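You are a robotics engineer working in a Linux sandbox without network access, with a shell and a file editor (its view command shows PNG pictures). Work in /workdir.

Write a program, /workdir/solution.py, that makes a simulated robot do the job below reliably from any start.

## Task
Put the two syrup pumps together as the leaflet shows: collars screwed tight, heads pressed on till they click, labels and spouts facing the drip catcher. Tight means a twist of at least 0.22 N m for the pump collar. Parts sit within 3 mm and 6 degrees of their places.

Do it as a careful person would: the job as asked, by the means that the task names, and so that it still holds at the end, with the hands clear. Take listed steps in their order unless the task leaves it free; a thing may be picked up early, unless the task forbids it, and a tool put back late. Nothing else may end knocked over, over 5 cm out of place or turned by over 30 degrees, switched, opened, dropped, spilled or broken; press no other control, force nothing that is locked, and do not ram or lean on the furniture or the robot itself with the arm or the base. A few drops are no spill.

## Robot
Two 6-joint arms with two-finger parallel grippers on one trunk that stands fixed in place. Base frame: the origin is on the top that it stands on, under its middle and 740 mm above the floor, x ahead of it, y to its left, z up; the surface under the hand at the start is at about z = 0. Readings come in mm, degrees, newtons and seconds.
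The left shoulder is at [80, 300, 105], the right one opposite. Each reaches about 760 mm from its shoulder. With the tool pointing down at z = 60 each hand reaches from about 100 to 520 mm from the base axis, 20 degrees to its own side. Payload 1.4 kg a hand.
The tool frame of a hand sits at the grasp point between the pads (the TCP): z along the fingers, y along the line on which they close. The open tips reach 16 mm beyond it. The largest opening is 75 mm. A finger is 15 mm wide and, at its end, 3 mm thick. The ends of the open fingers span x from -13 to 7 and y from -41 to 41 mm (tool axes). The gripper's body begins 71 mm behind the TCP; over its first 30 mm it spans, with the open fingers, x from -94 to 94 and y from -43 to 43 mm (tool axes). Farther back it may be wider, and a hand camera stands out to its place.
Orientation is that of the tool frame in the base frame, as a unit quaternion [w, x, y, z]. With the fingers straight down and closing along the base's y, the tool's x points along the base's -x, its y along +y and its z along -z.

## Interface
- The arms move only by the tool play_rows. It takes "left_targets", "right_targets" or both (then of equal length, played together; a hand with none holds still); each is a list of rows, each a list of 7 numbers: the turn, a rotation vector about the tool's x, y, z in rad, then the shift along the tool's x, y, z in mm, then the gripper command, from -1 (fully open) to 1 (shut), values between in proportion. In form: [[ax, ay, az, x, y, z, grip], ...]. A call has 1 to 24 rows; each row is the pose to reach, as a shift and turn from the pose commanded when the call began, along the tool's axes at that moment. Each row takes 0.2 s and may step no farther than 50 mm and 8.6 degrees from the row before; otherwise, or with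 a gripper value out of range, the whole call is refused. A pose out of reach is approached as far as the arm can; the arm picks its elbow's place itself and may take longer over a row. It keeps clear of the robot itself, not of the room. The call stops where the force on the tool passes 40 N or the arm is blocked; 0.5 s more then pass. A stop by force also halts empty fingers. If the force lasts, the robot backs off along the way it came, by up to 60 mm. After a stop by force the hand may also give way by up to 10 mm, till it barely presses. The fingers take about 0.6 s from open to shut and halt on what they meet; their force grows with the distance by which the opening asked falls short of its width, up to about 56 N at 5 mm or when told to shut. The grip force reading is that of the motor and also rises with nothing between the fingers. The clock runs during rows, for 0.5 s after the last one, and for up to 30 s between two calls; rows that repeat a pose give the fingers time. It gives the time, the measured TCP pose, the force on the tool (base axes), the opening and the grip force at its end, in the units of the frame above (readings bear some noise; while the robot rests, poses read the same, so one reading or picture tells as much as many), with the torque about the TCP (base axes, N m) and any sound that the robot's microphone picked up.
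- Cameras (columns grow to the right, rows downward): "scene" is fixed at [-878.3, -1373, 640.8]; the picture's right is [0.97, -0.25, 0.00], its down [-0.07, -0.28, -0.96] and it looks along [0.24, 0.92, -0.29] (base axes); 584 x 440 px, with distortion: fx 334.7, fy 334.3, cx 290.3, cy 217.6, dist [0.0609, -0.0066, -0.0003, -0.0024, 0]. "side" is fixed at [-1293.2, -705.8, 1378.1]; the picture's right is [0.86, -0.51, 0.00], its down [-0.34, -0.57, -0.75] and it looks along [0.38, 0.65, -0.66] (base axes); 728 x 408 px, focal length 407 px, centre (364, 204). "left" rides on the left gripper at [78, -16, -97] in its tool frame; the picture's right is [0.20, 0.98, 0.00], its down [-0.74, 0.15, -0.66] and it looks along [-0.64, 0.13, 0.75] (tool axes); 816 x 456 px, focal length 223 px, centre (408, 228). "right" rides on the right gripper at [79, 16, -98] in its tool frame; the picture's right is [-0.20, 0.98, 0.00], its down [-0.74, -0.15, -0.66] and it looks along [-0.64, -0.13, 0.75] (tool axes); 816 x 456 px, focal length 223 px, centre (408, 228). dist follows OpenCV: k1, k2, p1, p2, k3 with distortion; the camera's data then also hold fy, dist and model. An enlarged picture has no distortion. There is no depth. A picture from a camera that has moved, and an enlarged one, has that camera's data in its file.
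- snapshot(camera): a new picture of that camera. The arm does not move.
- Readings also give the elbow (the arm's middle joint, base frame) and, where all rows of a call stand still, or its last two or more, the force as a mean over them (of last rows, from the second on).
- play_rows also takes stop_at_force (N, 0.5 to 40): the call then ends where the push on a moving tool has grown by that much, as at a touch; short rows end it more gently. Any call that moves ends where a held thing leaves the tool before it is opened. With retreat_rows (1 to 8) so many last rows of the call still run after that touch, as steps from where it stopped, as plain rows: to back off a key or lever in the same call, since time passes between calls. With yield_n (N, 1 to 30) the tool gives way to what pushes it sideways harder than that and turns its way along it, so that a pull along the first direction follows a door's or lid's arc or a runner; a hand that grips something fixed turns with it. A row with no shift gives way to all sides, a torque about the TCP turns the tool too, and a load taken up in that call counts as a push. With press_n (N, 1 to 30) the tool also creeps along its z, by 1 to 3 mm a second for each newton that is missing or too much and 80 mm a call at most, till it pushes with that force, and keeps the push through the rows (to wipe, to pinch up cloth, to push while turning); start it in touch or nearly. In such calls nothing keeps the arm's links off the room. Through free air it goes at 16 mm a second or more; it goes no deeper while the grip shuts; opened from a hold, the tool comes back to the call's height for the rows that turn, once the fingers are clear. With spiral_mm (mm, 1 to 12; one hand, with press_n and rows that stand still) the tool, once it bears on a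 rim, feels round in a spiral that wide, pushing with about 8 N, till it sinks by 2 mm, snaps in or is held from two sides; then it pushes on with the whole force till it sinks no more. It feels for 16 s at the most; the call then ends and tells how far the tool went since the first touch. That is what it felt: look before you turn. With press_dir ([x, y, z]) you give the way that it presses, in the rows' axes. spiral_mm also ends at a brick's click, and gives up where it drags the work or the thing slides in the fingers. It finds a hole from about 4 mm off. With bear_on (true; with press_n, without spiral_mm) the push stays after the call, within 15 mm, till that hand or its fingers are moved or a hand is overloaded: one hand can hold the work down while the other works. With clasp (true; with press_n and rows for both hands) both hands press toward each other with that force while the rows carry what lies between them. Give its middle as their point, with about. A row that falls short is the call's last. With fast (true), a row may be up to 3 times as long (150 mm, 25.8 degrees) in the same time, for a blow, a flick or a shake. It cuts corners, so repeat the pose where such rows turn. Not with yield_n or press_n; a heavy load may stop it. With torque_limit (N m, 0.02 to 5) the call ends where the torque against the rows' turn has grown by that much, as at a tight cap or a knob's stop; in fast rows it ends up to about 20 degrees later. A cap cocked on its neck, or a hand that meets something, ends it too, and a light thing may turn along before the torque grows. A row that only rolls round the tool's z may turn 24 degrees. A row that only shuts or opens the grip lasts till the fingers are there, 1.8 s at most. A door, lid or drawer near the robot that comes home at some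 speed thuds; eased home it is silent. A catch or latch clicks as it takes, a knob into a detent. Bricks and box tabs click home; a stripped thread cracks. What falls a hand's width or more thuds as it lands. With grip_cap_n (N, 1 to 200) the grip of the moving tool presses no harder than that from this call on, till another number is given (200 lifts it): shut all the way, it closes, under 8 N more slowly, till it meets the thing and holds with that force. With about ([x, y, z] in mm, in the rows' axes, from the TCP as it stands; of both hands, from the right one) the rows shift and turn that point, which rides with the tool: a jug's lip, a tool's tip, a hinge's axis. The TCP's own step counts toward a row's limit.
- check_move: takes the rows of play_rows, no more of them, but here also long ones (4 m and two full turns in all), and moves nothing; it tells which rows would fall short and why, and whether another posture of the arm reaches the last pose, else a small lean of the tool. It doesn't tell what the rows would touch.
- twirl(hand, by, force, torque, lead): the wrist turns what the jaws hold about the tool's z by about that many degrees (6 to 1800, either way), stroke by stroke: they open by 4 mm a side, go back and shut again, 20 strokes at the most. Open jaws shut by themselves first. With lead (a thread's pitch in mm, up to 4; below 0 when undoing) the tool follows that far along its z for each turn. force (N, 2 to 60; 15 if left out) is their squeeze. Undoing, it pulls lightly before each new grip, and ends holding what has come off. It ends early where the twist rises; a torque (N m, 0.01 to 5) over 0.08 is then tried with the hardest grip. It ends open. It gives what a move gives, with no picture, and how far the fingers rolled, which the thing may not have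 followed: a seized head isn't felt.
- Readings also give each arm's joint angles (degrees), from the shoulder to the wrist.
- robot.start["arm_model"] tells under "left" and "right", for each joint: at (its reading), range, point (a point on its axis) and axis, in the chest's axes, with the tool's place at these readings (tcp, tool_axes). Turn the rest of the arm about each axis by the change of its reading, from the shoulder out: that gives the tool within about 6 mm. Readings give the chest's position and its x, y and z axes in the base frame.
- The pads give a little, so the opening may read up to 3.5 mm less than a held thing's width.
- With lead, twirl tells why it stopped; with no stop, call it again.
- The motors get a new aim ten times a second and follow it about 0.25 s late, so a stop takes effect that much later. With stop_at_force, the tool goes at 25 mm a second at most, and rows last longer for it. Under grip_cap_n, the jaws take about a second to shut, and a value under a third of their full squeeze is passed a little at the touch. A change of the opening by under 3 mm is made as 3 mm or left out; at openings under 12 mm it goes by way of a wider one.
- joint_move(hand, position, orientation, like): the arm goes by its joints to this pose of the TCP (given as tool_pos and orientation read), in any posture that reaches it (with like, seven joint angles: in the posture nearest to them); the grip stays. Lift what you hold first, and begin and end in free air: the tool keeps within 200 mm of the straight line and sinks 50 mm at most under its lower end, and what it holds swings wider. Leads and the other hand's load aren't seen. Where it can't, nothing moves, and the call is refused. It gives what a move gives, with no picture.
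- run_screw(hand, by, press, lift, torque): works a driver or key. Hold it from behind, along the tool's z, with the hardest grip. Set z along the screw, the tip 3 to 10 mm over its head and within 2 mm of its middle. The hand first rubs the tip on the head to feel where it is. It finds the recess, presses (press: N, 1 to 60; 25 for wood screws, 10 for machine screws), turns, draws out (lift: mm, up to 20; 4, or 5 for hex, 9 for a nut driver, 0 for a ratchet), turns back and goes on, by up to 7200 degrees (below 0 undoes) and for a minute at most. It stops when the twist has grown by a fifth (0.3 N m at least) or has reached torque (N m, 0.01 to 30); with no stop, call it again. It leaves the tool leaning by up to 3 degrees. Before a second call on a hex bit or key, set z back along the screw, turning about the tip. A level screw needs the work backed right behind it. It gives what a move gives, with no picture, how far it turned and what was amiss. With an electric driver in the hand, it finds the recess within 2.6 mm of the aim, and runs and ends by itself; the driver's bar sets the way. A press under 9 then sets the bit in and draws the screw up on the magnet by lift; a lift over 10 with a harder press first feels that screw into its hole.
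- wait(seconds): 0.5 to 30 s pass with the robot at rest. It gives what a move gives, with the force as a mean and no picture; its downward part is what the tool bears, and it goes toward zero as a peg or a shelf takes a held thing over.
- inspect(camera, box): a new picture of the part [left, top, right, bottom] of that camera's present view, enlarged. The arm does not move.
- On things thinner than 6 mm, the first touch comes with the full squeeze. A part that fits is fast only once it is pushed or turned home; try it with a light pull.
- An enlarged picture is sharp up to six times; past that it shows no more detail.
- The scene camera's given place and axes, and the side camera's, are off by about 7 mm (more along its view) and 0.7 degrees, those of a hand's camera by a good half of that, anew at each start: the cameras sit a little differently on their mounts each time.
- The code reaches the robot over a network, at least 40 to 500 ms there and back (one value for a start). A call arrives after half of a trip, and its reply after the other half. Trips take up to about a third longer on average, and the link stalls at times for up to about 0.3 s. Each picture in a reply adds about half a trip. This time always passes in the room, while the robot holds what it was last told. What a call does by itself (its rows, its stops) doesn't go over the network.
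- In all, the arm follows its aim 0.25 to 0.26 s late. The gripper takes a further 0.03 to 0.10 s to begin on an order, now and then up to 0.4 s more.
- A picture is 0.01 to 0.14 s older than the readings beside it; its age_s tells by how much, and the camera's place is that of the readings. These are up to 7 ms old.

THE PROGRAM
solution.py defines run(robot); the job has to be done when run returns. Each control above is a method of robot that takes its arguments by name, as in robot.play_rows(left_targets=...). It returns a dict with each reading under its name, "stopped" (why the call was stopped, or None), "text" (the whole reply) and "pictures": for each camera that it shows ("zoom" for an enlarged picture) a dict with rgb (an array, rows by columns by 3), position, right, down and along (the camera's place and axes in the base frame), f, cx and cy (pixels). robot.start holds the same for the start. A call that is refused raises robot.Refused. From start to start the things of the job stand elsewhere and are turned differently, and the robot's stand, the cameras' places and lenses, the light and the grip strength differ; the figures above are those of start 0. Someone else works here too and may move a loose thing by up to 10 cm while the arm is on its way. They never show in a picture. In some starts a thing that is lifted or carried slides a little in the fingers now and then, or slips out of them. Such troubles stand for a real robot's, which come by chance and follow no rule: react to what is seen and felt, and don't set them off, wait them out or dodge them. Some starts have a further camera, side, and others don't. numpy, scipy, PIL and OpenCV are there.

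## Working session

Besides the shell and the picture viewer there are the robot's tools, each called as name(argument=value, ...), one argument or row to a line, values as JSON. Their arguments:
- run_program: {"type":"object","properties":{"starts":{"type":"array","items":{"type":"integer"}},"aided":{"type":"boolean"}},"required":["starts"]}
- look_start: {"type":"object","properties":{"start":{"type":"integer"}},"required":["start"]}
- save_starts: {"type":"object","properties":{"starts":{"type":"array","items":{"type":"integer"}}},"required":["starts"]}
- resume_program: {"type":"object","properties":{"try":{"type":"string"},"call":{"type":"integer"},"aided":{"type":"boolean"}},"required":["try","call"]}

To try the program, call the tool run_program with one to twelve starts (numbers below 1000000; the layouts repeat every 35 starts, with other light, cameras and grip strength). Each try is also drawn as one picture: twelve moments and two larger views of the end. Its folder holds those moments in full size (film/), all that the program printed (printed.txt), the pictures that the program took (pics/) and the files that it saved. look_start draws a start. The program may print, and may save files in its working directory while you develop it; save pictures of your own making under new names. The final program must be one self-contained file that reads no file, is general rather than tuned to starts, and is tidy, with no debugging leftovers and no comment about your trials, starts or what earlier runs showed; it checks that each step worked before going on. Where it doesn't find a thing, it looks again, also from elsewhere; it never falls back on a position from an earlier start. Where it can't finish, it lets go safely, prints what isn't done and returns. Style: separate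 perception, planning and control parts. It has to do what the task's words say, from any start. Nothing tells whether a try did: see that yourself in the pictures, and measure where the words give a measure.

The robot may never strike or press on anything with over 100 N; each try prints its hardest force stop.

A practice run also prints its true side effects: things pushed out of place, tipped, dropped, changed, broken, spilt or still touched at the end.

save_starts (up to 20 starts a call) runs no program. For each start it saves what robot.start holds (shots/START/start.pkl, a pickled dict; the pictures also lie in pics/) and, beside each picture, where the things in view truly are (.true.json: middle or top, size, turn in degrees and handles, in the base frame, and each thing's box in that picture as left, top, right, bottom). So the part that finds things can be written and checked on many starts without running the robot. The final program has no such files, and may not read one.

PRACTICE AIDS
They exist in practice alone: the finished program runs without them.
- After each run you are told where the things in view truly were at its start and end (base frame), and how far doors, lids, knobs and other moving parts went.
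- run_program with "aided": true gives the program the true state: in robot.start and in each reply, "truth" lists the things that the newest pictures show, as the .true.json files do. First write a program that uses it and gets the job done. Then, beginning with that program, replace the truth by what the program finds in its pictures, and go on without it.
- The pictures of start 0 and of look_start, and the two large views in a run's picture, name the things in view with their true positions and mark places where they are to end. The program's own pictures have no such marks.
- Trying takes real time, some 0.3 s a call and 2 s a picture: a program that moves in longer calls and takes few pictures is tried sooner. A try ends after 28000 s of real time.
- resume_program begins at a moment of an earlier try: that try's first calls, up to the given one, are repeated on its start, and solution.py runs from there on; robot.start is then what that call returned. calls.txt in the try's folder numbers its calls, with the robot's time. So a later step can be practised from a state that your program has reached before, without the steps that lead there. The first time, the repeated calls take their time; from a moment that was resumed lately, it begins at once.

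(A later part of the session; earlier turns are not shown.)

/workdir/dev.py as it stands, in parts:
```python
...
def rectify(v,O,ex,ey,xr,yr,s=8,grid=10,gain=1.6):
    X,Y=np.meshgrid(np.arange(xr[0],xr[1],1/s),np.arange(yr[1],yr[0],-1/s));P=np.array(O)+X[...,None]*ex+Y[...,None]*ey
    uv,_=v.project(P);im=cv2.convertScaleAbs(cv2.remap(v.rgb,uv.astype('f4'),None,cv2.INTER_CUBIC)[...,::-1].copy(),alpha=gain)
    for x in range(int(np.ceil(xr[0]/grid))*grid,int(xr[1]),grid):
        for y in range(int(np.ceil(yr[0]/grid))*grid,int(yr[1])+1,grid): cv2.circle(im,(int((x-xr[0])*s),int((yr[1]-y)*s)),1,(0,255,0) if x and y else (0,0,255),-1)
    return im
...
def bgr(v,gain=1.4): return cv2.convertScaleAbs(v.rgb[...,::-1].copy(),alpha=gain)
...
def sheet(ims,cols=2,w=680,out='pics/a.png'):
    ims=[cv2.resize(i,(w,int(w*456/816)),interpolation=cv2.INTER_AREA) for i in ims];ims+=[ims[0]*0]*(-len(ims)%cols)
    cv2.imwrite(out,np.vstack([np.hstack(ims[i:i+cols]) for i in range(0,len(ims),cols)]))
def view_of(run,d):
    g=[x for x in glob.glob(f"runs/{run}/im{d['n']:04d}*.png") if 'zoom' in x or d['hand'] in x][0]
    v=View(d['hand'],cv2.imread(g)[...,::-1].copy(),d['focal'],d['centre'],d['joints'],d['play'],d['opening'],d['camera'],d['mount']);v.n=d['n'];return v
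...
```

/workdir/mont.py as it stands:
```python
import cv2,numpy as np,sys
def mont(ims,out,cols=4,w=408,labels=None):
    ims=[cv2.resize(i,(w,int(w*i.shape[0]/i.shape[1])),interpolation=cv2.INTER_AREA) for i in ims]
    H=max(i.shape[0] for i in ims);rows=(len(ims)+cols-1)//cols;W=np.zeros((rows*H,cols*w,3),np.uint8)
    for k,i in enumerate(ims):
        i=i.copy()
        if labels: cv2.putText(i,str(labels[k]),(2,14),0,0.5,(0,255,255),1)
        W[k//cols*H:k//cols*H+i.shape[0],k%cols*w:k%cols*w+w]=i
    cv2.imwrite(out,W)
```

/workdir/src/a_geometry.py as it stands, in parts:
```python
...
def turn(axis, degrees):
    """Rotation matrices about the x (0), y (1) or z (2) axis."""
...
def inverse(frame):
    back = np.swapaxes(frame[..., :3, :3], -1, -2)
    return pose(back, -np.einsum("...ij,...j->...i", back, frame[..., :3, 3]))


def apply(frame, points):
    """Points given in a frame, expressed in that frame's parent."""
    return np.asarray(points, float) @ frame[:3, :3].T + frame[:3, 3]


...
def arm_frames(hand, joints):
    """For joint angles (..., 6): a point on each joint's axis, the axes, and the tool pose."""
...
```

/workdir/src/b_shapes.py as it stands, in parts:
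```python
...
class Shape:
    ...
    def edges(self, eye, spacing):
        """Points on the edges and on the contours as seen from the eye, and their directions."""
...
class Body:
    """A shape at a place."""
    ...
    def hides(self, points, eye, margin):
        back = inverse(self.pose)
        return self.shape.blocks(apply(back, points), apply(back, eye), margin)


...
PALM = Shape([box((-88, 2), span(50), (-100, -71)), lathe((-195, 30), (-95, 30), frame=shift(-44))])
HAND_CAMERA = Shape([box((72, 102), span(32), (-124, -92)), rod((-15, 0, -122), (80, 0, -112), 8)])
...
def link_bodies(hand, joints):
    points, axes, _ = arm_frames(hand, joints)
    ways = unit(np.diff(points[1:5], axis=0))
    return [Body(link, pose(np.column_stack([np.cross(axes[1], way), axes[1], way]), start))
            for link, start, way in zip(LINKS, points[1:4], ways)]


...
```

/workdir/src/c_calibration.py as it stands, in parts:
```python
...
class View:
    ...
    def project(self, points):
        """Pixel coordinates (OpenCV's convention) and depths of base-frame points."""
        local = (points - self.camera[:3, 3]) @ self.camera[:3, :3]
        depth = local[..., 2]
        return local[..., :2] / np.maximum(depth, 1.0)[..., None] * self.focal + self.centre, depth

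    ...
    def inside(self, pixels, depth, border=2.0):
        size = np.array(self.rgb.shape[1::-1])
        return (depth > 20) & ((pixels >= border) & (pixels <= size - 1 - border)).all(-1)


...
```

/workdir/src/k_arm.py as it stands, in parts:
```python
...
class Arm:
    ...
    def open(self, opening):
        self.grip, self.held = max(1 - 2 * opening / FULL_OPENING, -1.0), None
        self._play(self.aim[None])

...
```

```bash
cd /workdir && export OMP_NUM_THREADS=1 && cat > arm1.py <<'P'
exec(open('dev.py').read())
run='024_start82';A=pickle.load(open(f'runs/{run}/arm.pkl','rb'));ims=[]
for k,(d,q,T) in enumerate(A):
    if sys.argv[1:] and str(k) not in sys.argv[1].split(','): continue
    v=view_of(run,d);im=bgr(v,1.8)
    for b in link_bodies('left',q)+[Body(PALM,T),Body(HAND_CAMERA,T)]:
        P,_=b.shape.edges(apply(inverse(b.pose),v.eye),3);P=apply(b.pose,P);P=P[~b.hides(P,v.eye,-1)];uv,dd=v.project(P)
        for u in uv[v.inside(uv,dd)]: cv2.circle(im,(int(u[0]),int(u[1])),1,(0,255,0),-1)
    for u in v.project(arm_frames('left',q)[0][1:5])[0]: cv2.circle(im,(int(u[0]),int(u[1])),4,(0,0,255),-1)
    cv2.putText(im,str(k),(8,30),0,1,(0,0,255),2);ims.append(im)
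sheet(ims,int(sys.argv[2]) if sys.argv[2:] else 4,int(sys.argv[3]) if sys.argv[3:] else 480);print(len(A))
P
python3 arm1.py
```

```text
13
```

View /workdir/pics/a.png

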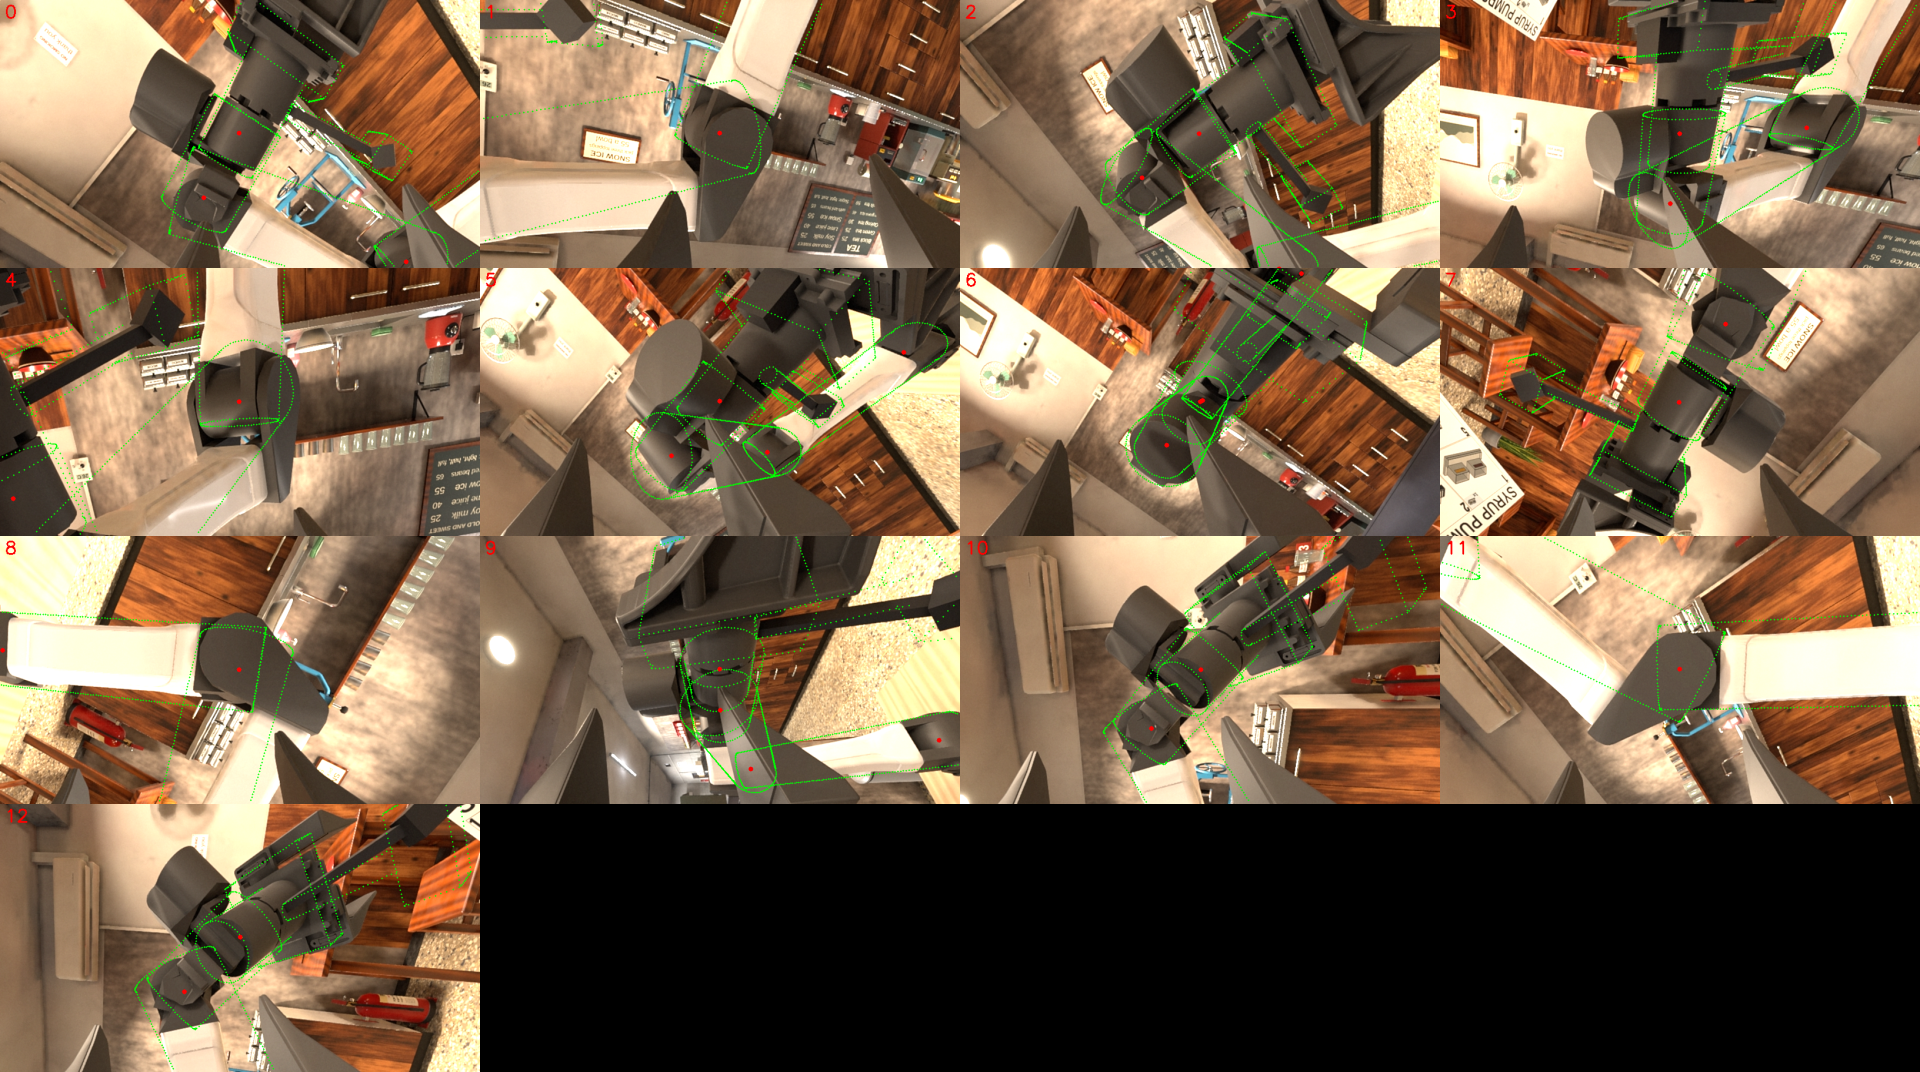

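```bash
cd /workdir && export OMP_NUM_THREADS=1 && cat > t.py <<'P'
exec(open('dev.py').read())
run='024_start82';A=pickle.load(open(f'runs/{run}/arm.pkl','rb'));ims=[]
for k,j in ((0,4),(7,4),(1,2),(11,2)):
    d,q,T=A[k];v=view_of(run,d);P,ax,_=arm_frames('left',q)
    R=turn(2,-q[0])@turn(1,q[1]+q[2]-90+(q[3]-90)*(j==4))
    ims.append(rectify(v,P[j],R[:,0],R[:,2],(-80,140),(-90,130),s=2,grid=20))
cv2.imwrite('pics/a.png',np.hstack(ims))
P
python3 t.py
```

```text
(no output)
```

View /workdir/pics/a.png

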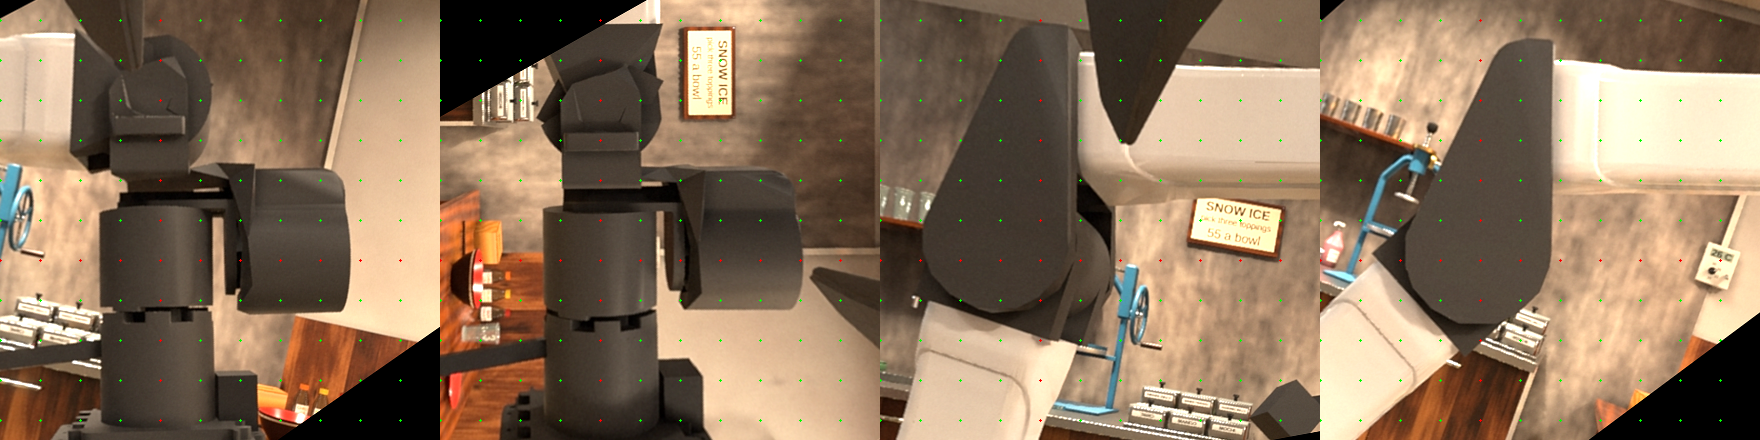

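```bash
cd /workdir && ls && wc -l src/*.py && cat build.sh && cat src/g_paths.py
```

```text
arm1.py
ba0.py
ba1.py
bias.py
body1.py
body2.py
body3.py
body4.py
body5.py
build.sh
calls.py
coil0.py
coil1.py
dbg1.py
dbg2.py
dbg3.py
design.py
dev.py
devlog.py
dims.py
edit.py
exp1.py
exp10.py
exp11.py
exp12.py
exp13.py
exp2.py
exp3.py
exp4.py
exp5.py
exp6.py
exp7.py
exp8.py
exp9.py
fit1.py
ho.py
ho2.py
kin0.py
lab.py
mock.py
mont.py
nt.sh
old
pics
pl.py
refit.py
res.sh
runs
sb.sh
shapefit.py
shots
show.py
solution.py
src
start0
stats.py
summ.py
t.py
t1.py
t2.py
tfind.py
tplan.py
tr.py
   203 src/a_geometry.py
   287 src/b_shapes.py
   238 src/c_calibration.py
   161 src/d_fitting.py
   199 src/e_finding.py
   257 src/f_scene.py
   169 src/g_paths.py
   402 src/h_grasps.py
   197 src/k_arm.py
   204 src/l_rig.py
   180 src/m_skills.py
   131 src/n_fitting.py
   267 src/o_job.py
  2895 total
#!/bin/bash
# usage: build.sh [extra dev files]; without any, the note(...) lines are stripped
cd /workdir; python3 - "$@" <<'P'
import glob,sys,re
s='\n\n'.join(open(f).read() for f in sorted(glob.glob('src/[a-z]_*.py')))
if not sys.argv[1:]: s=re.sub(r'^ *note\(.*\n','',s,flags=re.M)
for f in sys.argv[1:]: s+='\n'+open(f).read()
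open('solution.py','w').write(s);compile(s,'solution.py','exec')
P
# ======================================================================================
# Planning: clearance and paths
# ======================================================================================

CRUISE_HEIGHT, CARRY_HEIGHT, PATH_MARGIN = 155.0, 20.0, 18.0
JOINT_WEIGHTS = np.array([1.0, 1.0, 1.0, 0.6, 0.5, 0.4])


@lru_cache(maxsize=None)
def hand_points(opening):
    """Points that cover the hand, in the tool frame, and the room to leave around each."""
    fingers = np.vstack([apply(body.pose, FINGER.solids[0].surface(9.0)) for body in finger_bodies(np.eye(4), opening)])
    tips = np.vstack([apply(body.pose, FINGER.solids[0].surface(4.0)) for body in finger_bodies(np.eye(4), opening)])
    points = np.vstack([tips[tips[:, 2] > -2], fingers[fingers[:, 2] <= -2], PALM.surface[::4], HAND_CAMERA.surface[::6]])
    return points, np.clip(-points[:, 2] / 20 - 1, 0, 5)


def from_segment(points, start, end):
    offsets, way = points - start, np.subtract(end, start)
    return norm(offsets - np.clip((offsets * way).sum(-1) / (way * way).sum(-1), 0, 1)[..., None] * way)


def from_arm_feet(points):
    """How far points are from the room that the robot keeps free around the feet of its arms."""
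    local = np.stack([points[..., 0], np.abs(points[..., 1]), points[..., 2]], -1) - arm_base("left") * (1, 1, 0)
    return np.minimum(from_segment(local, (0, -68, 24), (0, 68, 24)) - 52, from_segment(local, UP * 30, UP * 119) - 62)


@dataclass
class Space:
    """Where one arm may move, with its jaws at some opening and perhaps a load (posed in the tool frame)."""
    model: ArmModel
    obstacles: list
    opening: float
    load: Body = None
    floor: float = 0.0
    keep_level: bool = False

    def postures(self, tools):
        """Joint readings for the tool poses; NaN where the arm can't take them with some reserve."""
        joints = self.model.motor_angles(tools)
        return np.where((joint_margin(joints) > 1.5)[..., None] & (joints[..., 2:3] > 24), joints, np.nan)

    @cached_property
    def _points(self):
        """Points that cover the hand with its load, in the tool frame, and the room to leave around each."""
        points, room = hand_points(round(self.opening))
        carried = apply(self.load.pose, self.load.shape.surface[::3]) if self.load else np.zeros((0, 3))
        return np.vstack([points, carried]), np.concatenate([room, np.zeros(len(carried))])

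    def _parts(self, joints):
        """The hand with its load, and the links, each as points per posture and the room they need."""
        points, room = self._points
        tools, pivots = self.model.tool(joints), arm_frames(self.model.hand, joints)[0]
        links = [(pivots[:, k] + (pivots[:, k + 1] - pivots[:, k]) * share, LINK_RADII[k - 1])
                 for k, shares in ((1, (0.6, 0.8, 1.0)), (2, (0.2, 0.4, 0.6, 0.8)), (3, (0, 0.5, 1))) for share in shares]
        return [(points @ tools[:, :3, :3].transpose(0, 2, 1) + tools[:, None, :3, 3], room),
                (np.stack([link[0] for link in links], 1), np.array([link[1] for link in links]))]

    def _own_clearance(self, joints):
        """How far postures keep from those that the robot refuses as being too near to itself."""
        pivots, _, tools = arm_frames(self.model.hand, joints)
        foot, shoulder, elbow, _, wrist, _ = np.moveaxis(pivots[:, :, None], 1, 0)
        points, hand = self._points[0], hand_points(round(self.opening))[0]
        whole, fingers, camera = (part @ tools[:, :3, :3].transpose(0, 2, 1) + tools[:, None, :3, 3] for part in (
            points[(points[:, 0] < 20) | (points[:, 2] > -80)][::3], hand[hand[:, 2] > -70][::2],
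            np.array([[87, -16 * SIDE[self.model.hand], -114]])))
        gaps = [((wrist - foot) * unit(shoulder - foot)).sum(-1) - 40, from_arm_feet(fingers), from_arm_feet(camera) - 15]
        return np.hstack(gaps + [from_segment(part, shoulder, elbow) - 60 for part in (whole, camera)]).min(1)

    def survey(self, joints, enough=25.0):
        """For postures (N, 6): the least distance to anything, up to enough, and the lowest height."""
        parts = self._parts(joints)
        lowest = np.min([(points[..., 2] - room).min(1) for points, room in parts], 0)
        least = np.minimum(np.minimum(lowest - self.floor, enough), self._own_clearance(joints))
        for points, room in parts:
            low, high = points.min(1) - room.max() - enough, points.max(1) + room.max() + enough
            for body in self.obstacles:
                body_low, body_high = body.bounds
                rows = np.flatnonzero(((low < body_high) & (high > body_low)).all(1))
                reach = (room + enough)[:, None]
                row, column = np.nonzero(((points[rows] > body_low - reach) & (points[rows] < body_high + reach)).all(-1))
                if len(row):
                    np.minimum.at(least, rows[row], body.distance(points[rows[row], column]) - room[column])
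        return least, lowest

    def clearance(self, joints, enough=25.0):
        """Least distance to anything for postures of any batch shape; -99 where there is no posture."""
        valid = np.isfinite(joints).all(-1)
        least = np.full(valid.shape, -99.0)
        if valid.any():
            least[valid] = self.survey(joints[valid], enough)[0]
        return least

    def _levelled(self, joints, level_tool):
        """The postures changed so that the load is as upright as at the given tool pose."""
        tools = self.model.tool(joints)
        leaning = tools[:, :3, :3] @ level_tool[2, :3]
        righting = Rotation.from_rotvec(unit(np.cross(leaning, UP)) * np.arccos(np.clip(leaning[:, 2:], -1, 1)))
        return self.model.motor_angles(pose(righting.as_matrix() @ tools[:, :3, :3], tools[:, :3, 3]))

    def _leg(self, start, end):
        """Postures on the direct way between two."""
        path = np.linspace(start, end, int(np.abs((end - start) * JOINT_WEIGHTS).max() / 2.2) + 3)
        if self.keep_level:
            path[1:-1] = self._levelled(path[1:-1], self.model.tool(start))
        return path

    def _stops(self, start, goal, count):
        """Postures to pass through: straight up and back from both ends, and scattered above the way between."""
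        share = np.clip(RANDOM.uniform(-0.2, 1.2, (count, 1)), 0, 1)
        stops = start + (goal - start) * share + RANDOM.normal(size=(count, 6)) * RANDOM.uniform(0, 30, (count, 1))
        stops[:, 1] -= RANDOM.uniform(0, 45, count)
        if self.keep_level:
            stops = self._levelled(stops, self.model.tool(start))
        exits = [moved(tool @ shift(z=-back * way), (0, 0, up * way)) for tool in self.model.tool(np.array([start, goal]))
                 for back, up in ((0, 1), (0.6, 0.6), (1, 0)) for way in (30, 70, 120, 180)]
        stops = np.vstack([self.model.motor_angles(np.array(exits)), stops])
        return stops[(joint_margin(stops) > 3) & (stops[:, 2] > 20)]

    def _rule(self, ends, margin, height):
        """A test for postures that keep the margin and the height, as far as the way's two ends allow."""
        places, (end_least, end_lowest) = self.model.tool(ends)[:, :3, 3], self.survey(ends)

        def allowed(joints):
            least, lowest = self.survey(joints)
            gone = norm(self.model.tool(joints)[:, None, :3, 3] - places)
            return ((least >= np.minimum((end_least - 1.5 + 0.12 * gone).min(1), margin))
                    & (lowest >= np.minimum((end_lowest - 30 + 0.6 * gone).min(1), height)))
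        return allowed

    def _search(self, stops, allowed):
        """A short path of allowed legs from the first stop to the second, or None."""
        @lru_cache(maxsize=None)
        def passable(first, second):
            leg = self._leg(stops[first], stops[second])
            return joint_margin(leg[1:-1]).min() > 0.5 and np.abs(np.diff(leg, axis=0)).max() < 12 and allowed(leg).all()

        lengths = norm((stops[:, None] - stops) * JOINT_WEIGHTS)
        lengths += lengths ** 2 / 40 + 2
        for _ in range(60):
            onward, chain = dijkstra(lengths, indices=1, return_predecessors=True)[1], [0]
            while chain[-1] > 1 or len(chain) == 1:
                chain.append(onward[chain[-1]])
            if chain[-1] < 0:
                return None
            blocked = [leg for leg in zip(chain, chain[1:]) if not passable(*leg)]
            for first, second in blocked:
                lengths[first, second] = lengths[second, first] = 0
            if not blocked:
                path = [stops[0]]
                while len(chain) > 1:
                    skip = next(k for k in range(len(chain) - 1, 0, -1) if passable(chain[0], chain[k]))
                    path, chain = [*path, *self._leg(stops[chain[0]], stops[chain[skip]])[1:]], chain[skip:]
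        return None

    def route(self, start, goal):
        """Postures that lead clear of everything from start to goal, or None."""
        ends = np.array([start, goal])
        heights = (CARRY_HEIGHT, CARRY_HEIGHT) if self.load else (CRUISE_HEIGHT, 60.0)
        for margin, height, count in zip((PATH_MARGIN, PATH_MARGIN, 8.0), (*heights, 0.0), (120, 300, 900)):
            allowed, stops = self._rule(ends, margin, height), self._stops(start, goal, count)
            path = self._search(ends, allowed)
            if path is None:
                path = self._search(np.vstack([ends, stops[allowed(stops)]]), allowed)
            if path is not None:
                return path
        return None
```

```bash
cd /workdir && cat src/a_geometry.py src/b_shapes.py
```

```text
"""Assembles the two syrup pumps of the leaflet with a two-armed robot.

Parts of this file:
  geometry     poses, arm kinematics and the shapes of the parts
  perception   self-calibration, finding the parts, measuring their poses
  planning     clearance checks, paths, grasps and ways to bring a part to its place
  control      arm motions and the skills that pick, fit, screw and press
  job          the steps of the leaflet in their order, each one checked

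Lengths are in mm, angles in degrees, forces in N. A pose is a 4 x 4 matrix in the base frame.
"""
import itertools
from contextlib import suppress
from dataclasses import dataclass, field, replace
from functools import cached_property, lru_cache, partial

import cv2
import numpy as np
from scipy import ndimage
from scipy.sparse.csgraph import dijkstra
from scipy.spatial.transform import Rotation

# ======================================================================================
# Geometry: poses and kinematics
# ======================================================================================

HANDS = ("left", "right")
SIDE = {"left": 1, "right": -1}
OTHER = {"left": "right", "right": "left"}
UP = np.array([0.0, 0.0, 1.0])
TOOL_DOWN = np.diag([-1.0, 1.0, -1.0])
JOINT_LOW = np.array([-148.0, -88.0, 2.0, -88.0, 2.0, -118.0])
JOINT_HIGH = np.array([173.0, 118.0, 175.0, 88.0, 178.0, 118.0])
SHOULDER_OFFSET, UPPER_ARM, FOREARM, WRIST_DROP = 20.0, 264.0, (245.0, 60.0), 74.0
WRIST_TO_TCP = np.array([-44.0, 0.0, -166.3])
JOINT_STIFFNESS = np.array([1.4, 1.4, 1.4, 0.175, 0.175, 0.175])
JOINT_STICKING = np.array([0.25, 0.4, 0.5, 0.55, 0.3, 0.25])
FULL_OPENING = 75.0


def turn(axis, degrees):
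    """Rotation matrices about the x (0), y (1) or z (2) axis."""
    angle = np.radians(np.asarray(degrees, float))
    i, j = (axis + 1) % 3, (axis + 2) % 3
    rotation = np.zeros(angle.shape + (3, 3))
    rotation[..., axis, axis] = 1.0
    rotation[..., i, i] = rotation[..., j, j] = np.cos(angle)
    rotation[..., j, i] = np.sin(angle)
    rotation[..., i, j] = -np.sin(angle)
    return rotation


def pose(rotation=np.eye(3), position=(0.0, 0.0, 0.0)):
    rotation, position = np.asarray(rotation, float), np.asarray(position, float)
    result = np.zeros(np.broadcast_shapes(rotation.shape[:-2], position.shape[:-1]) + (4, 4))
    result[..., :3, :3], result[..., :3, 3], result[..., 3, 3] = rotation, position, 1.0
    return result


def shift(x=0.0, y=0.0, z=0.0):
    return pose(position=(x, y, z))


def upright(x, y, z=0.0, yaw=0.0):
    return pose(turn(2, yaw), (x, y, z))


def inverse(frame):
    back = np.swapaxes(frame[..., :3, :3], -1, -2)
    return pose(back, -np.einsum("...ij,...j->...i", back, frame[..., :3, 3]))


def apply(frame, points):
    """Points given in a frame, expressed in that frame's parent."""
    return np.asarray(points, float) @ frame[:3, :3].T + frame[:3, 3]


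def moved(frame, offset):
    """The frame shifted along the base axes."""
    return pose(frame[..., :3, :3], frame[..., :3, 3] + np.asarray(offset, float))


def spun(frame, centre, degrees):
    """The frame turned about the vertical through a point."""
    return shift(*centre) @ pose(turn(2, degrees)) @ shift(*-np.asarray(centre)) @ frame


def small_motion(vector):
    """The pose given by a rotation vector in degrees and a shift."""
    return pose(Rotation.from_rotvec(vector[..., :3], degrees=True).as_matrix(), vector[..., 3:])


def rotation_vector(rotation):
    return Rotation.from_matrix(rotation).as_rotvec(degrees=True)


def difference(a, b):
    """Turn and shift from pose b to pose a, along the base axes."""
    return np.concatenate([rotation_vector(a[..., :3, :3] @ np.swapaxes(b[..., :3, :3], -1, -2)),
                           a[..., :3, 3] - b[..., :3, 3]], -1)


def blend(a, b, share):
    """Poses on the straight way from a to b."""
    step = np.multiply.outer(share, difference(b, a))
    return pose(small_motion(step)[..., :3, :3] @ a[:3, :3], a[:3, 3] + step[..., 3:])


def norm(vectors):
    return np.linalg.norm(vectors, axis=-1)


def unit(vectors):
    return vectors / np.maximum(norm(vectors), 1e-12)[..., None]


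def wrap(degrees, period=360.0):
    return (degrees + period / 2) % period - period / 2


def yaw_of(frame):
    return float(np.degrees(np.arctan2(frame[1, 0], frame[0, 0])))


def lean_of(frame):
    """Angle between the frame's z and the vertical."""
    return float(np.degrees(np.arccos(np.clip(frame[2, 2], -1.0, 1.0))))


def plumb(frame):
    """The frame with its z made vertical."""
    return upright(*frame[:3, 3], yaw_of(frame))


def arm_base(hand):
    return np.array([60.0, 300.0 * SIDE[hand], 105.0])


def arm_frames(hand, joints):
    """For joint angles (..., 6): a point on each joint's axis, the axes, and the tool pose."""
    q, side = np.moveaxis(np.asarray(joints, float), -1, 0), SIDE[hand]
    swing = turn(2, -side * q[0])
    upper = swing @ turn(1, q[1])
    fore = upper @ turn(1, q[2] - 90)
    wrist = fore @ turn(1, q[3] - 90)
    palm = wrist @ turn(0, side * (q[4] - 90))
    tool = palm @ turn(2, side * q[5])
    shoulder = arm_base(hand) + swing[..., 0] * SHOULDER_OFFSET
    elbow = shoulder + upper[..., 2] * UPPER_ARM
    bend = elbow + fore[..., 0] * FOREARM[0] + fore[..., 2] * FOREARM[1]
    centre = bend - wrist[..., 2] * WRIST_DROP
    points = np.stack([shoulder - swing[..., 0] * SHOULDER_OFFSET, shoulder, elbow, bend, centre, centre], -2)
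    axes = np.stack([-side * swing[..., 2], swing[..., 1], swing[..., 1], swing[..., 1],
                     side * wrist[..., 0], side * palm[..., 2]], -2)
    return points, axes, pose(tool @ TOOL_DOWN, centre + tool @ WRIST_TO_TCP)


def tool_pose(hand, joints):
    return arm_frames(hand, joints)[2]


def joint_angles(hand, tool):
    """Joint angles (..., 6) that give the tool poses; NaN where the arm is too short."""
    side, rotation = SIDE[hand], tool[..., :3, :3] @ TOOL_DOWN
    centre = tool[..., :3, 3] - rotation @ WRIST_TO_TCP - arm_base(hand)
    swing = np.degrees(np.arctan2(centre[..., 1], centre[..., 0]))
    local = turn(2, -swing) @ rotation
    pitch = np.arctan2(local[..., 0, 2], local[..., 2, 2])
    sideways = np.degrees(np.arcsin(np.clip(-local[..., 1, 2], -1.0, 1.0)))
    roll = np.degrees(np.arctan2(local[..., 1, 0], local[..., 1, 1]))
    out = np.hypot(centre[..., 0], centre[..., 1]) - SHOULDER_OFFSET + WRIST_DROP * np.sin(pitch)
    high = centre[..., 2] + WRIST_DROP * np.cos(pitch)
    forearm = np.hypot(*FOREARM)
    cosine = (out ** 2 + high ** 2 - UPPER_ARM ** 2 - forearm ** 2) / (2 * UPPER_ARM * forearm)
    fold = np.arccos(np.where(np.abs(cosine) <= 1, cosine, np.nan))
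    shoulder = np.degrees(np.arctan2(out, high)
                          - np.arctan2(forearm * np.sin(fold), UPPER_ARM + forearm * np.cos(fold)))
    elbow = np.degrees(fold + np.arctan2(FOREARM[1], FOREARM[0]))
    return np.stack([-side * swing, shoulder, elbow, np.degrees(pitch) + 180 - shoulder - elbow,
                     90 + side * sideways, side * roll], -1)


def joint_margin(joints):
    """Degrees left to the nearest end of a joint's range; negative when out of reach."""
    return np.nan_to_num(np.minimum(joints - JOINT_LOW, JOINT_HIGH - joints).min(-1), nan=-99.0)


def levers(hand, joints, point):
    """The matrix that turns a force and a torque (N m) at a point of the tool into joint torques."""
    points, axes, tool = arm_frames(hand, joints)
    return np.hstack([np.cross(axes, apply(tool, point) - points) / 1000, axes])


def gravity_torques(hand, joints):
    """Torque (N m) that the arm's own weight puts on each joint."""
    points, axes, tool = arm_frames(hand, joints)
    centres = [(points[..., k, :] + points[..., k + 1, :]) / 2 for k in (1, 2, 3, 4)]
    centres.append(points[..., 5, :] + tool[..., :3, :3] @ (15.0, 0.0, 60.0))
    torques = np.zeros(np.shape(joints))
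    for link, (centre, mass) in enumerate(zip(centres, (1.2, 1.0, 0.45, 0.35, 0.7)), start=1):
        moment = np.cross(centre[..., None, :] - points, -UP * mass * 9.81e-3)
        torques += (moment * axes).sum(-1) * (np.arange(6) <= link)
    return torques
# ======================================================================================
# Geometry: shapes
# ======================================================================================


class Loft:
    """A solid whose cross-sections along z are rounded rectangles.

    A section is (z, half length, half width, corner radius, middle x, middle y).
    """

    def __init__(self, sections, frame=np.eye(4)):
        self.sections, self.frame = np.array(sorted(map(tuple, sections)), float), frame

    def section_at(self, z):
        return [np.interp(z, self.sections[:, 0], column) for column in self.sections.T[1:]]

    def distance(self, points):
        x, y, z = np.moveaxis(apply(inverse(self.frame), points), -1, 0)
        half_x, half_y, radius, middle_x, middle_y = self.section_at(z)

        def corner(a, b):
            return np.hypot(np.maximum(a, 0), np.maximum(b, 0)) + np.minimum(np.maximum(a, b), 0)

        flat = corner(np.abs(x - middle_x) - half_x + radius, np.abs(y - middle_y) - half_y + radius) - radius
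        return corner(flat, np.maximum(self.sections[0, 0] - z, z - self.sections[-1, 0]))

    def corners(self, z):
        """Middles of the four corner arcs at a height, and their radius."""
        half_x, half_y, radius, middle_x, middle_y = self.section_at(z)
        reach = np.array([[1, 1], [-1, 1], [-1, -1], [1, -1]]) * (half_x - radius, half_y - radius)
        return np.column_stack([reach + (middle_x, middle_y), np.full(4, z)]), radius

    def outline(self, z):
        middles, radius = self.corners(z)
        angles = np.radians(np.linspace(0, 90, 13) + 90 * np.arange(4)[:, None])
        arcs = middles[:, None] + radius * np.stack([np.cos(angles), np.sin(angles), 0 * angles], -1)
        return apply(self.frame, np.vstack([*arcs, arcs[0, :1]]))

    def creases(self):
        """The heights at which the outline is a sharp edge."""
        steps = np.diff(self.sections[:, :3], axis=0)
        slopes = np.degrees(np.arctan2(steps[:, 1:], steps[:, :1]))
        return self.sections[np.r_[True, np.abs(np.diff(slopes, axis=0)).max(1) > 30, True], 0]

    def ribs(self):
        """The lengthwise edges, each as a cone: its two ends and their radii."""
        found = []
        for low, high in zip(self.sections[:-1, 0], self.sections[1:, 0]):
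            (starts, start_radius), (ends, end_radius) = self.corners(low), self.corners(high)
            found += [(*apply(self.frame, a), *apply(self.frame, b), start_radius, end_radius)
                      for a, b in zip(starts, ends)]
        return sorted(set(found))

    def surface(self, spacing):
        low, high = self.sections[[0, -1], 0]
        levels = np.linspace(low, high, int((high - low) / spacing) + 2)
        points = [along_line(self.outline(z), spacing)[0] for z in levels]
        for rim in points[0], points[-1]:
            middle, rings = rim.mean(0), int(norm(rim - rim.mean(0)).max() / spacing) + 1
            points += [middle + (rim[::rings // (k + 1)] - middle) * k / rings for k in range(rings)]
        return np.vstack(points + [self.outline(z)[6::13] for z in (low, high)])


def along_line(line, spacing):
    """Evenly spaced points on a polyline, and its direction at each."""
    steps = np.diff(line, axis=0)
    lengths = np.concatenate([[0], np.cumsum(norm(steps))])
    count = max(int(lengths[-1] / spacing), 1)
    at = (np.arange(count) + 0.5) / count * lengths[-1]
    index = np.clip(np.searchsorted(lengths, at) - 1, 0, len(steps) - 1)
    return line[index] + unit(steps[index]) * (at - lengths[index])[:, None], unit(steps[index])


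def lathe(*profile, frame=np.eye(4)):
    """A round solid from (z, radius) pairs."""
    return Loft([(z, radius, radius, radius, 0, 0) for z, radius in profile], frame)


def slab(*layers, radius=0.0, frame=np.eye(4)):
    """A block from (z, (least x, most x), (least y, most y)) layers."""
    return Loft([(z, (x[1] - x[0]) / 2, (y[1] - y[0]) / 2, radius, sum(x) / 2, sum(y) / 2)
                 for z, x, y in layers], frame)


def box(x, y, z, radius=0.0):
    return slab((z[0], x, y), (z[1], x, y), radius=radius)


def rod(start, end, radius):
    way = np.subtract(end, start, dtype=float)
    return lathe((0, radius), (norm(way), radius),
                 frame=pose(Rotation.align_vectors([way], [UP])[0].as_matrix(), start))


def patch(corner, first_side, second_side):
    """The outline of a printed rectangle."""
    return np.add(corner, np.array([[0, 0], [1, 0], [1, 1], [0, 1], [0, 0]]) @ np.array([first_side, second_side]))


class Shape:
    """The form of one kind of thing: solids less hollows, and the edges that pictures show of it."""

    def __init__(self, solids, hollows=(), marks=()):
        self.solids, self.hollows, self.marks = solids, hollows, marks
        outlines = np.vstack([solid.outline(z) for solid in solids for z in solid.sections[:, 0]])
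        self.low, self.high = outlines.min(0), outlines.max(0)
        self.middle, self.radius = (self.low + self.high) / 2, norm(self.high - self.low) / 2
        self.step = max(0.6, (np.prod(self.high - self.low) / 4e5) ** (1 / 3))

    def exact_distance(self, points):
        solid = np.min([solid.distance(points) for solid in self.solids], 0)
        return np.max([solid] + [-hollow.distance(points) for hollow in self.hollows], 0)

    @cached_property
    def grid(self):
        axes = [np.arange(low, high + self.step, self.step) for low, high in zip(self.low, self.high)]
        return self.exact_distance(np.stack(np.meshgrid(*axes, indexing="ij"), -1)).astype(np.float32)

    def distance(self, points):
        """Signed distance of points, given in the shape's frame, from its surface."""
        boxed = np.clip(points, self.low, self.high)
        inner = ndimage.map_coordinates(self.grid, np.moveaxis((boxed - self.low) / self.step, -1, 0),
                                        order=1, mode="nearest")
        outer = norm(points - boxed)
        return np.where(outer > 0, np.hypot(np.maximum(inner, 0), outer), inner)

    def blocks(self, points, eye, margin):
        """Which points are hidden from the eye by the shape, grown by the margin."""
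        way = eye - points + 1e-9
        ends = np.stack([(self.low - margin - points) / way, (self.high + margin - points) / way])
        first, last = np.maximum(ends.min(0).max(1), 0), np.minimum(ends.max(0).min(1), 1)
        hidden, crossing = np.zeros(len(points), bool), first < last
        share = first[crossing, None] + (last - first)[crossing, None] * np.linspace(0, 1, 36 if self.radius < 100 else 60) ** 1.4
        probes = points[crossing, None] + share[..., None] * way[crossing, None]
        hidden[crossing] = self.distance(probes).min(1, initial=np.inf) < margin
        return hidden

    @cached_property
    def fixed_edges(self):
        """Points a millimetre apart on the outlines and marks, and their directions."""
        lines = [solid.outline(z) for solid in self.solids for z in solid.creases()]
        lines += [hollow.outline(z) for hollow in self.hollows for z in hollow.sections[:, 0]]
        points, ways = (np.vstack(part) for part in zip(*(along_line(line, 1.0) for line in (*lines, *self.marks))))
        on_surface = np.abs(self.exact_distance(points)) < 0.35
        return points[on_surface], ways[on_surface]

    @cached_property
    def ribs(self):
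        return np.array([rib for solid in self.solids for rib in solid.ribs()])

    def edges(self, eye, spacing):
        """Points on the edges and on the contours as seen from the eye, and their directions."""
        start, end, radii = self.ribs[:, :3], self.ribs[:, 3:6], self.ribs[:, 6:]
        length, axis = norm(end - start), unit(end - start)
        height = ((eye - start) * axis).sum(1)
        outward = eye - start - height[:, None] * axis
        cosine = (radii[:, 0] + (radii[:, 1] - radii[:, 0]) * height / length) / norm(outward)
        stride = max(int(round(spacing)), 1)
        found = [(self.fixed_edges[0][::stride], self.fixed_edges[1][::stride])]
        for k in np.flatnonzero(np.abs(cosine) < 1):
            sideways = np.sqrt(1 - cosine[k] ** 2) * np.cross(axis[k], unit(outward[k]))
            for side in (1, -1) if radii[k].any() else (0,):
                normal = cosine[k] * unit(outward[k]) + side * sideways
                found.append(along_line(np.array([start[k], end[k]]) + np.outer(radii[k], normal), stride))
        return np.vstack([part[0] for part in found]), np.vstack([part[1] for part in found])

    @cached_property
    def skins(self):
        """For each solid, points that cover its outside."""
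        spacing = np.clip(self.radius / 9, 4.0, 12.0)
        skins = [solid.surface(spacing) for solid in self.solids]
        return [skin[np.unique(np.round(skin / spacing * 3), axis=0, return_index=True)[1]] for skin in skins]

    @cached_property
    def surface(self):
        points = np.vstack(self.skins)
        return points[np.abs(self.exact_distance(points)) < 0.5]


@dataclass(eq=False)
class Body:
    """A shape at a place."""
    shape: Shape
    pose: np.ndarray

    @property
    def middle(self):
        return apply(self.pose, self.shape.middle)

    @property
    def points(self):
        return apply(self.pose, self.shape.surface)

    @property
    def bounds(self):
        reach = np.abs(self.pose[:3, :3]) @ (self.shape.high - self.shape.low) / 2
        return self.middle - reach, self.middle + reach

    def distance(self, points):
        return self.shape.distance(apply(inverse(self.pose), points))

    def hides(self, points, eye, margin):
        back = inverse(self.pose)
        return self.shape.blocks(apply(back, points), apply(back, eye), margin)


def span(half, middle=0.0):
    return middle - half, middle + half


SOCKET_X, SOCKET_Y, STAND_FLOOR, STAND_TOP, TRAY_Y, TRAY_RIM = 46.0, 30.1, 8.0, 48.0, -31.7, 15.0
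JAR_TOP, BARREL_SEAT, BARREL_TOP, BORE_FLOOR = 134.0, 118.0, 133.0, 65.0
SPRING_TOP, PLUNGER_TOP, COLLAR_TOP, HEAD_TOP, CATCHER_TOP = 30.0, 75.0, 31.0, 27.0, 17.0
COIL_RADIUS, COIL_PITCH, WIRE_RADIUS = 6.25, 3.69, 0.8
DRAINER_FLOOR, DRAINER_SOCKET_X = 8.0, -28.0
LABEL = patch((-20, -28, 58), (40, 0, 0), (0, 0, 34))
SPOUT = rod((0, 0, 20.6), (0, -49.9, 18), 3.55)
TRAY_WALL = ((STAND_FLOOR, 4), (10.5, 4), (TRAY_RIM, 2))

JAR = Shape([Loft([(1, 27.9, 27.9, 9.1, 0, 0), (111, 27.9, 27.9, 9.1, 0, 0), (119, 25.6, 25.6, 9.1, 0, 0)]),
             lathe((119, 16.3), (JAR_TOP, 16.3))],
            [lathe((5, 11.7), (131, 11.7), (JAR_TOP, 13.75), (JAR_TOP + 9, 13.75))])
SHAPES = {
    "stand": Shape(
        [box(span(87.3), span(65.4), (0, 7), radius=1.5),
         slab(*[(z, span(85.2), (-64.2, wall - 64.2)) for z, wall in TRAY_WALL]),
         slab(*[(z, (-85.2, wall - 85.2), (-64.2, -3)) for z, wall in TRAY_WALL]),
         slab(*[(z, (85.2 - wall, 85.2), (-64.2, -3)) for z, wall in TRAY_WALL])]
        + [box(span(33, x), span(33, SOCKET_Y), (STAND_FLOOR, STAND_TOP)) for x in (-SOCKET_X, SOCKET_X)],
        [slab(*[(z, span(half, x), span(half, SOCKET_Y))
                for z, half in ((STAND_FLOOR, 28.8), (43, 28.8), (STAND_TOP, 31.2), (60, 31.2))])
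         for x in (-SOCKET_X, SOCKET_X)],
        [patch((x - 23, SOCKET_Y - 33, 28.8), (46, 0, 0), (0, 0, 12)) for x in (-SOCKET_X, SOCKET_X)]),
    "catcher": Shape([box(span(79.3), span(26.5), (0, 16.4), radius=2)],
                     marks=[np.array([[x - 2.6, y, 16.7], [x + 2.6, y, 16.7]])
                            for x in np.linspace(-69.4, 69.4, 16) for y in (-22.3, 22.3)]
                     + [np.array([[x, -22, 16.7], [x, 22, 16.7]]) for x in (-72, 72)]),
    "brown jar": JAR,
    "honey jar": JAR,
    "barrel": Shape([lathe((0, 2.8), (3, 4), (52, 4), (63, 11.05), (BARREL_SEAT, 11.05)),
                     lathe((BARREL_SEAT, 16.2), (121, 16.2)), lathe((121, 11.5), (BARREL_TOP, 11.5))],
                    [lathe((BORE_FLOOR, 8.25), (130.3, 8.25), (BARREL_TOP, 10.05), (BARREL_TOP + 9, 10.05))]),
    "spring": Shape([lathe((0, 6.8), (29, 6.8))], [lathe((-9, 5.7), (29, 5.7), (38, 5.7))]),
    "plunger": Shape([lathe((0, 7.9), (19.4, 7.9)), lathe((19.4, 4.05), (73.1, 4.05), (PLUNGER_TOP, 2.8))]),
    "collar": Shape([lathe((0, 21), (29, 21), (COLLAR_TOP, 19.05))],
                    [lathe((-9, 18.1), (0, 18.1), (18, 0.1)), lathe((19, 0.1), (COLLAR_TOP, 4.9), (40, 4.9))]),
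    "head": Shape([lathe((0, 9.05), (15, 9.05)), lathe((15, 14.05), (25, 14.05), (HEAD_TOP, 12.05)),
                   SPOUT, rod((0, -49.9, 18), (0, -55.3, 11), 3.55)],
                  [lathe((-9, 4.3), (0, 4.3), (12, 4.3))]),
    "drainer": Shape([box(span(110), span(30), (0, DRAINER_FLOOR)),
                      lathe((DRAINER_FLOOR, 4), (14, 4), (19, 1.8), frame=shift(-84)),
                      lathe((DRAINER_FLOOR, 12.4), (24, 12.4), frame=shift(DRAINER_SOCKET_X)),
                      lathe((DRAINER_FLOOR, 12), (18, 12), frame=shift(28)),
                      lathe((DRAINER_FLOOR, 8.3), (48, 8.3), frame=shift(84))],
                     [lathe((DRAINER_FLOOR, 9.2), (24, 9.2), (40, 9.2), frame=shift(x)) for x in (DRAINER_SOCKET_X, 28)]),
    "leaflet": Shape([slab((3, span(210), (-97, -91)), (265, span(210), (53, 59))), box(span(210), span(96), (0, 3))]),
}

FINGER = Shape([slab((16, (-13, 7), (0, 3)), (-55, (-94, 8), (0, 21)), (-71, (-94, 8), (0, 21)))])
PALM = Shape([box((-88, 2), span(50), (-100, -71)), lathe((-195, 30), (-95, 30), frame=shift(-44))])
HAND_CAMERA = Shape([box((72, 102), span(32), (-124, -92)), rod((-15, 0, -122), (80, 0, -112), 8)])
LINK_RADII = (38.0, 45.0, 36.0)
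LINKS = [Shape([lathe((-radius / 2, radius), (length + radius / 2, radius))])
         for length, radius in zip((UPPER_ARM, np.hypot(*FOREARM), WRIST_DROP), LINK_RADII)]
ARM_FOOT = Shape([lathe((0, 46), (140, 46)), box(span(38), span(102), (0, 3))])
TRUNK = Shape([lathe((0, 57), (62, 57), (75, 44), (108, 44)), rod((0, 0, 100), (-80, 0, 400), 32)])
ROBOT_BASE = [Body(TRUNK, shift())] + [Body(ARM_FOOT, shift(*arm_base(hand)[:2])) for hand in HANDS]


def finger_bodies(tool, opening):
    return [Body(FINGER, tool @ pose(np.diag([1.0, side, 1.0]), (0, side * opening / 2, 0))) for side in (1, -1)]


def hand_bodies(tool, opening):
    return finger_bodies(tool, opening) + [Body(PALM, tool)]


def link_bodies(hand, joints):
    points, axes, _ = arm_frames(hand, joints)
    ways = unit(np.diff(points[1:5], axis=0))
    return [Body(link, pose(np.column_stack([np.cross(axes[1], way), axes[1], way]), start))
            for link, start, way in zip(LINKS, points[1:4], ways)]


def arm_bodies(hand, joints, tool, opening):
    return hand_bodies(tool, opening) + [Body(HAND_CAMERA, tool)] + link_bodies(hand, joints)
```

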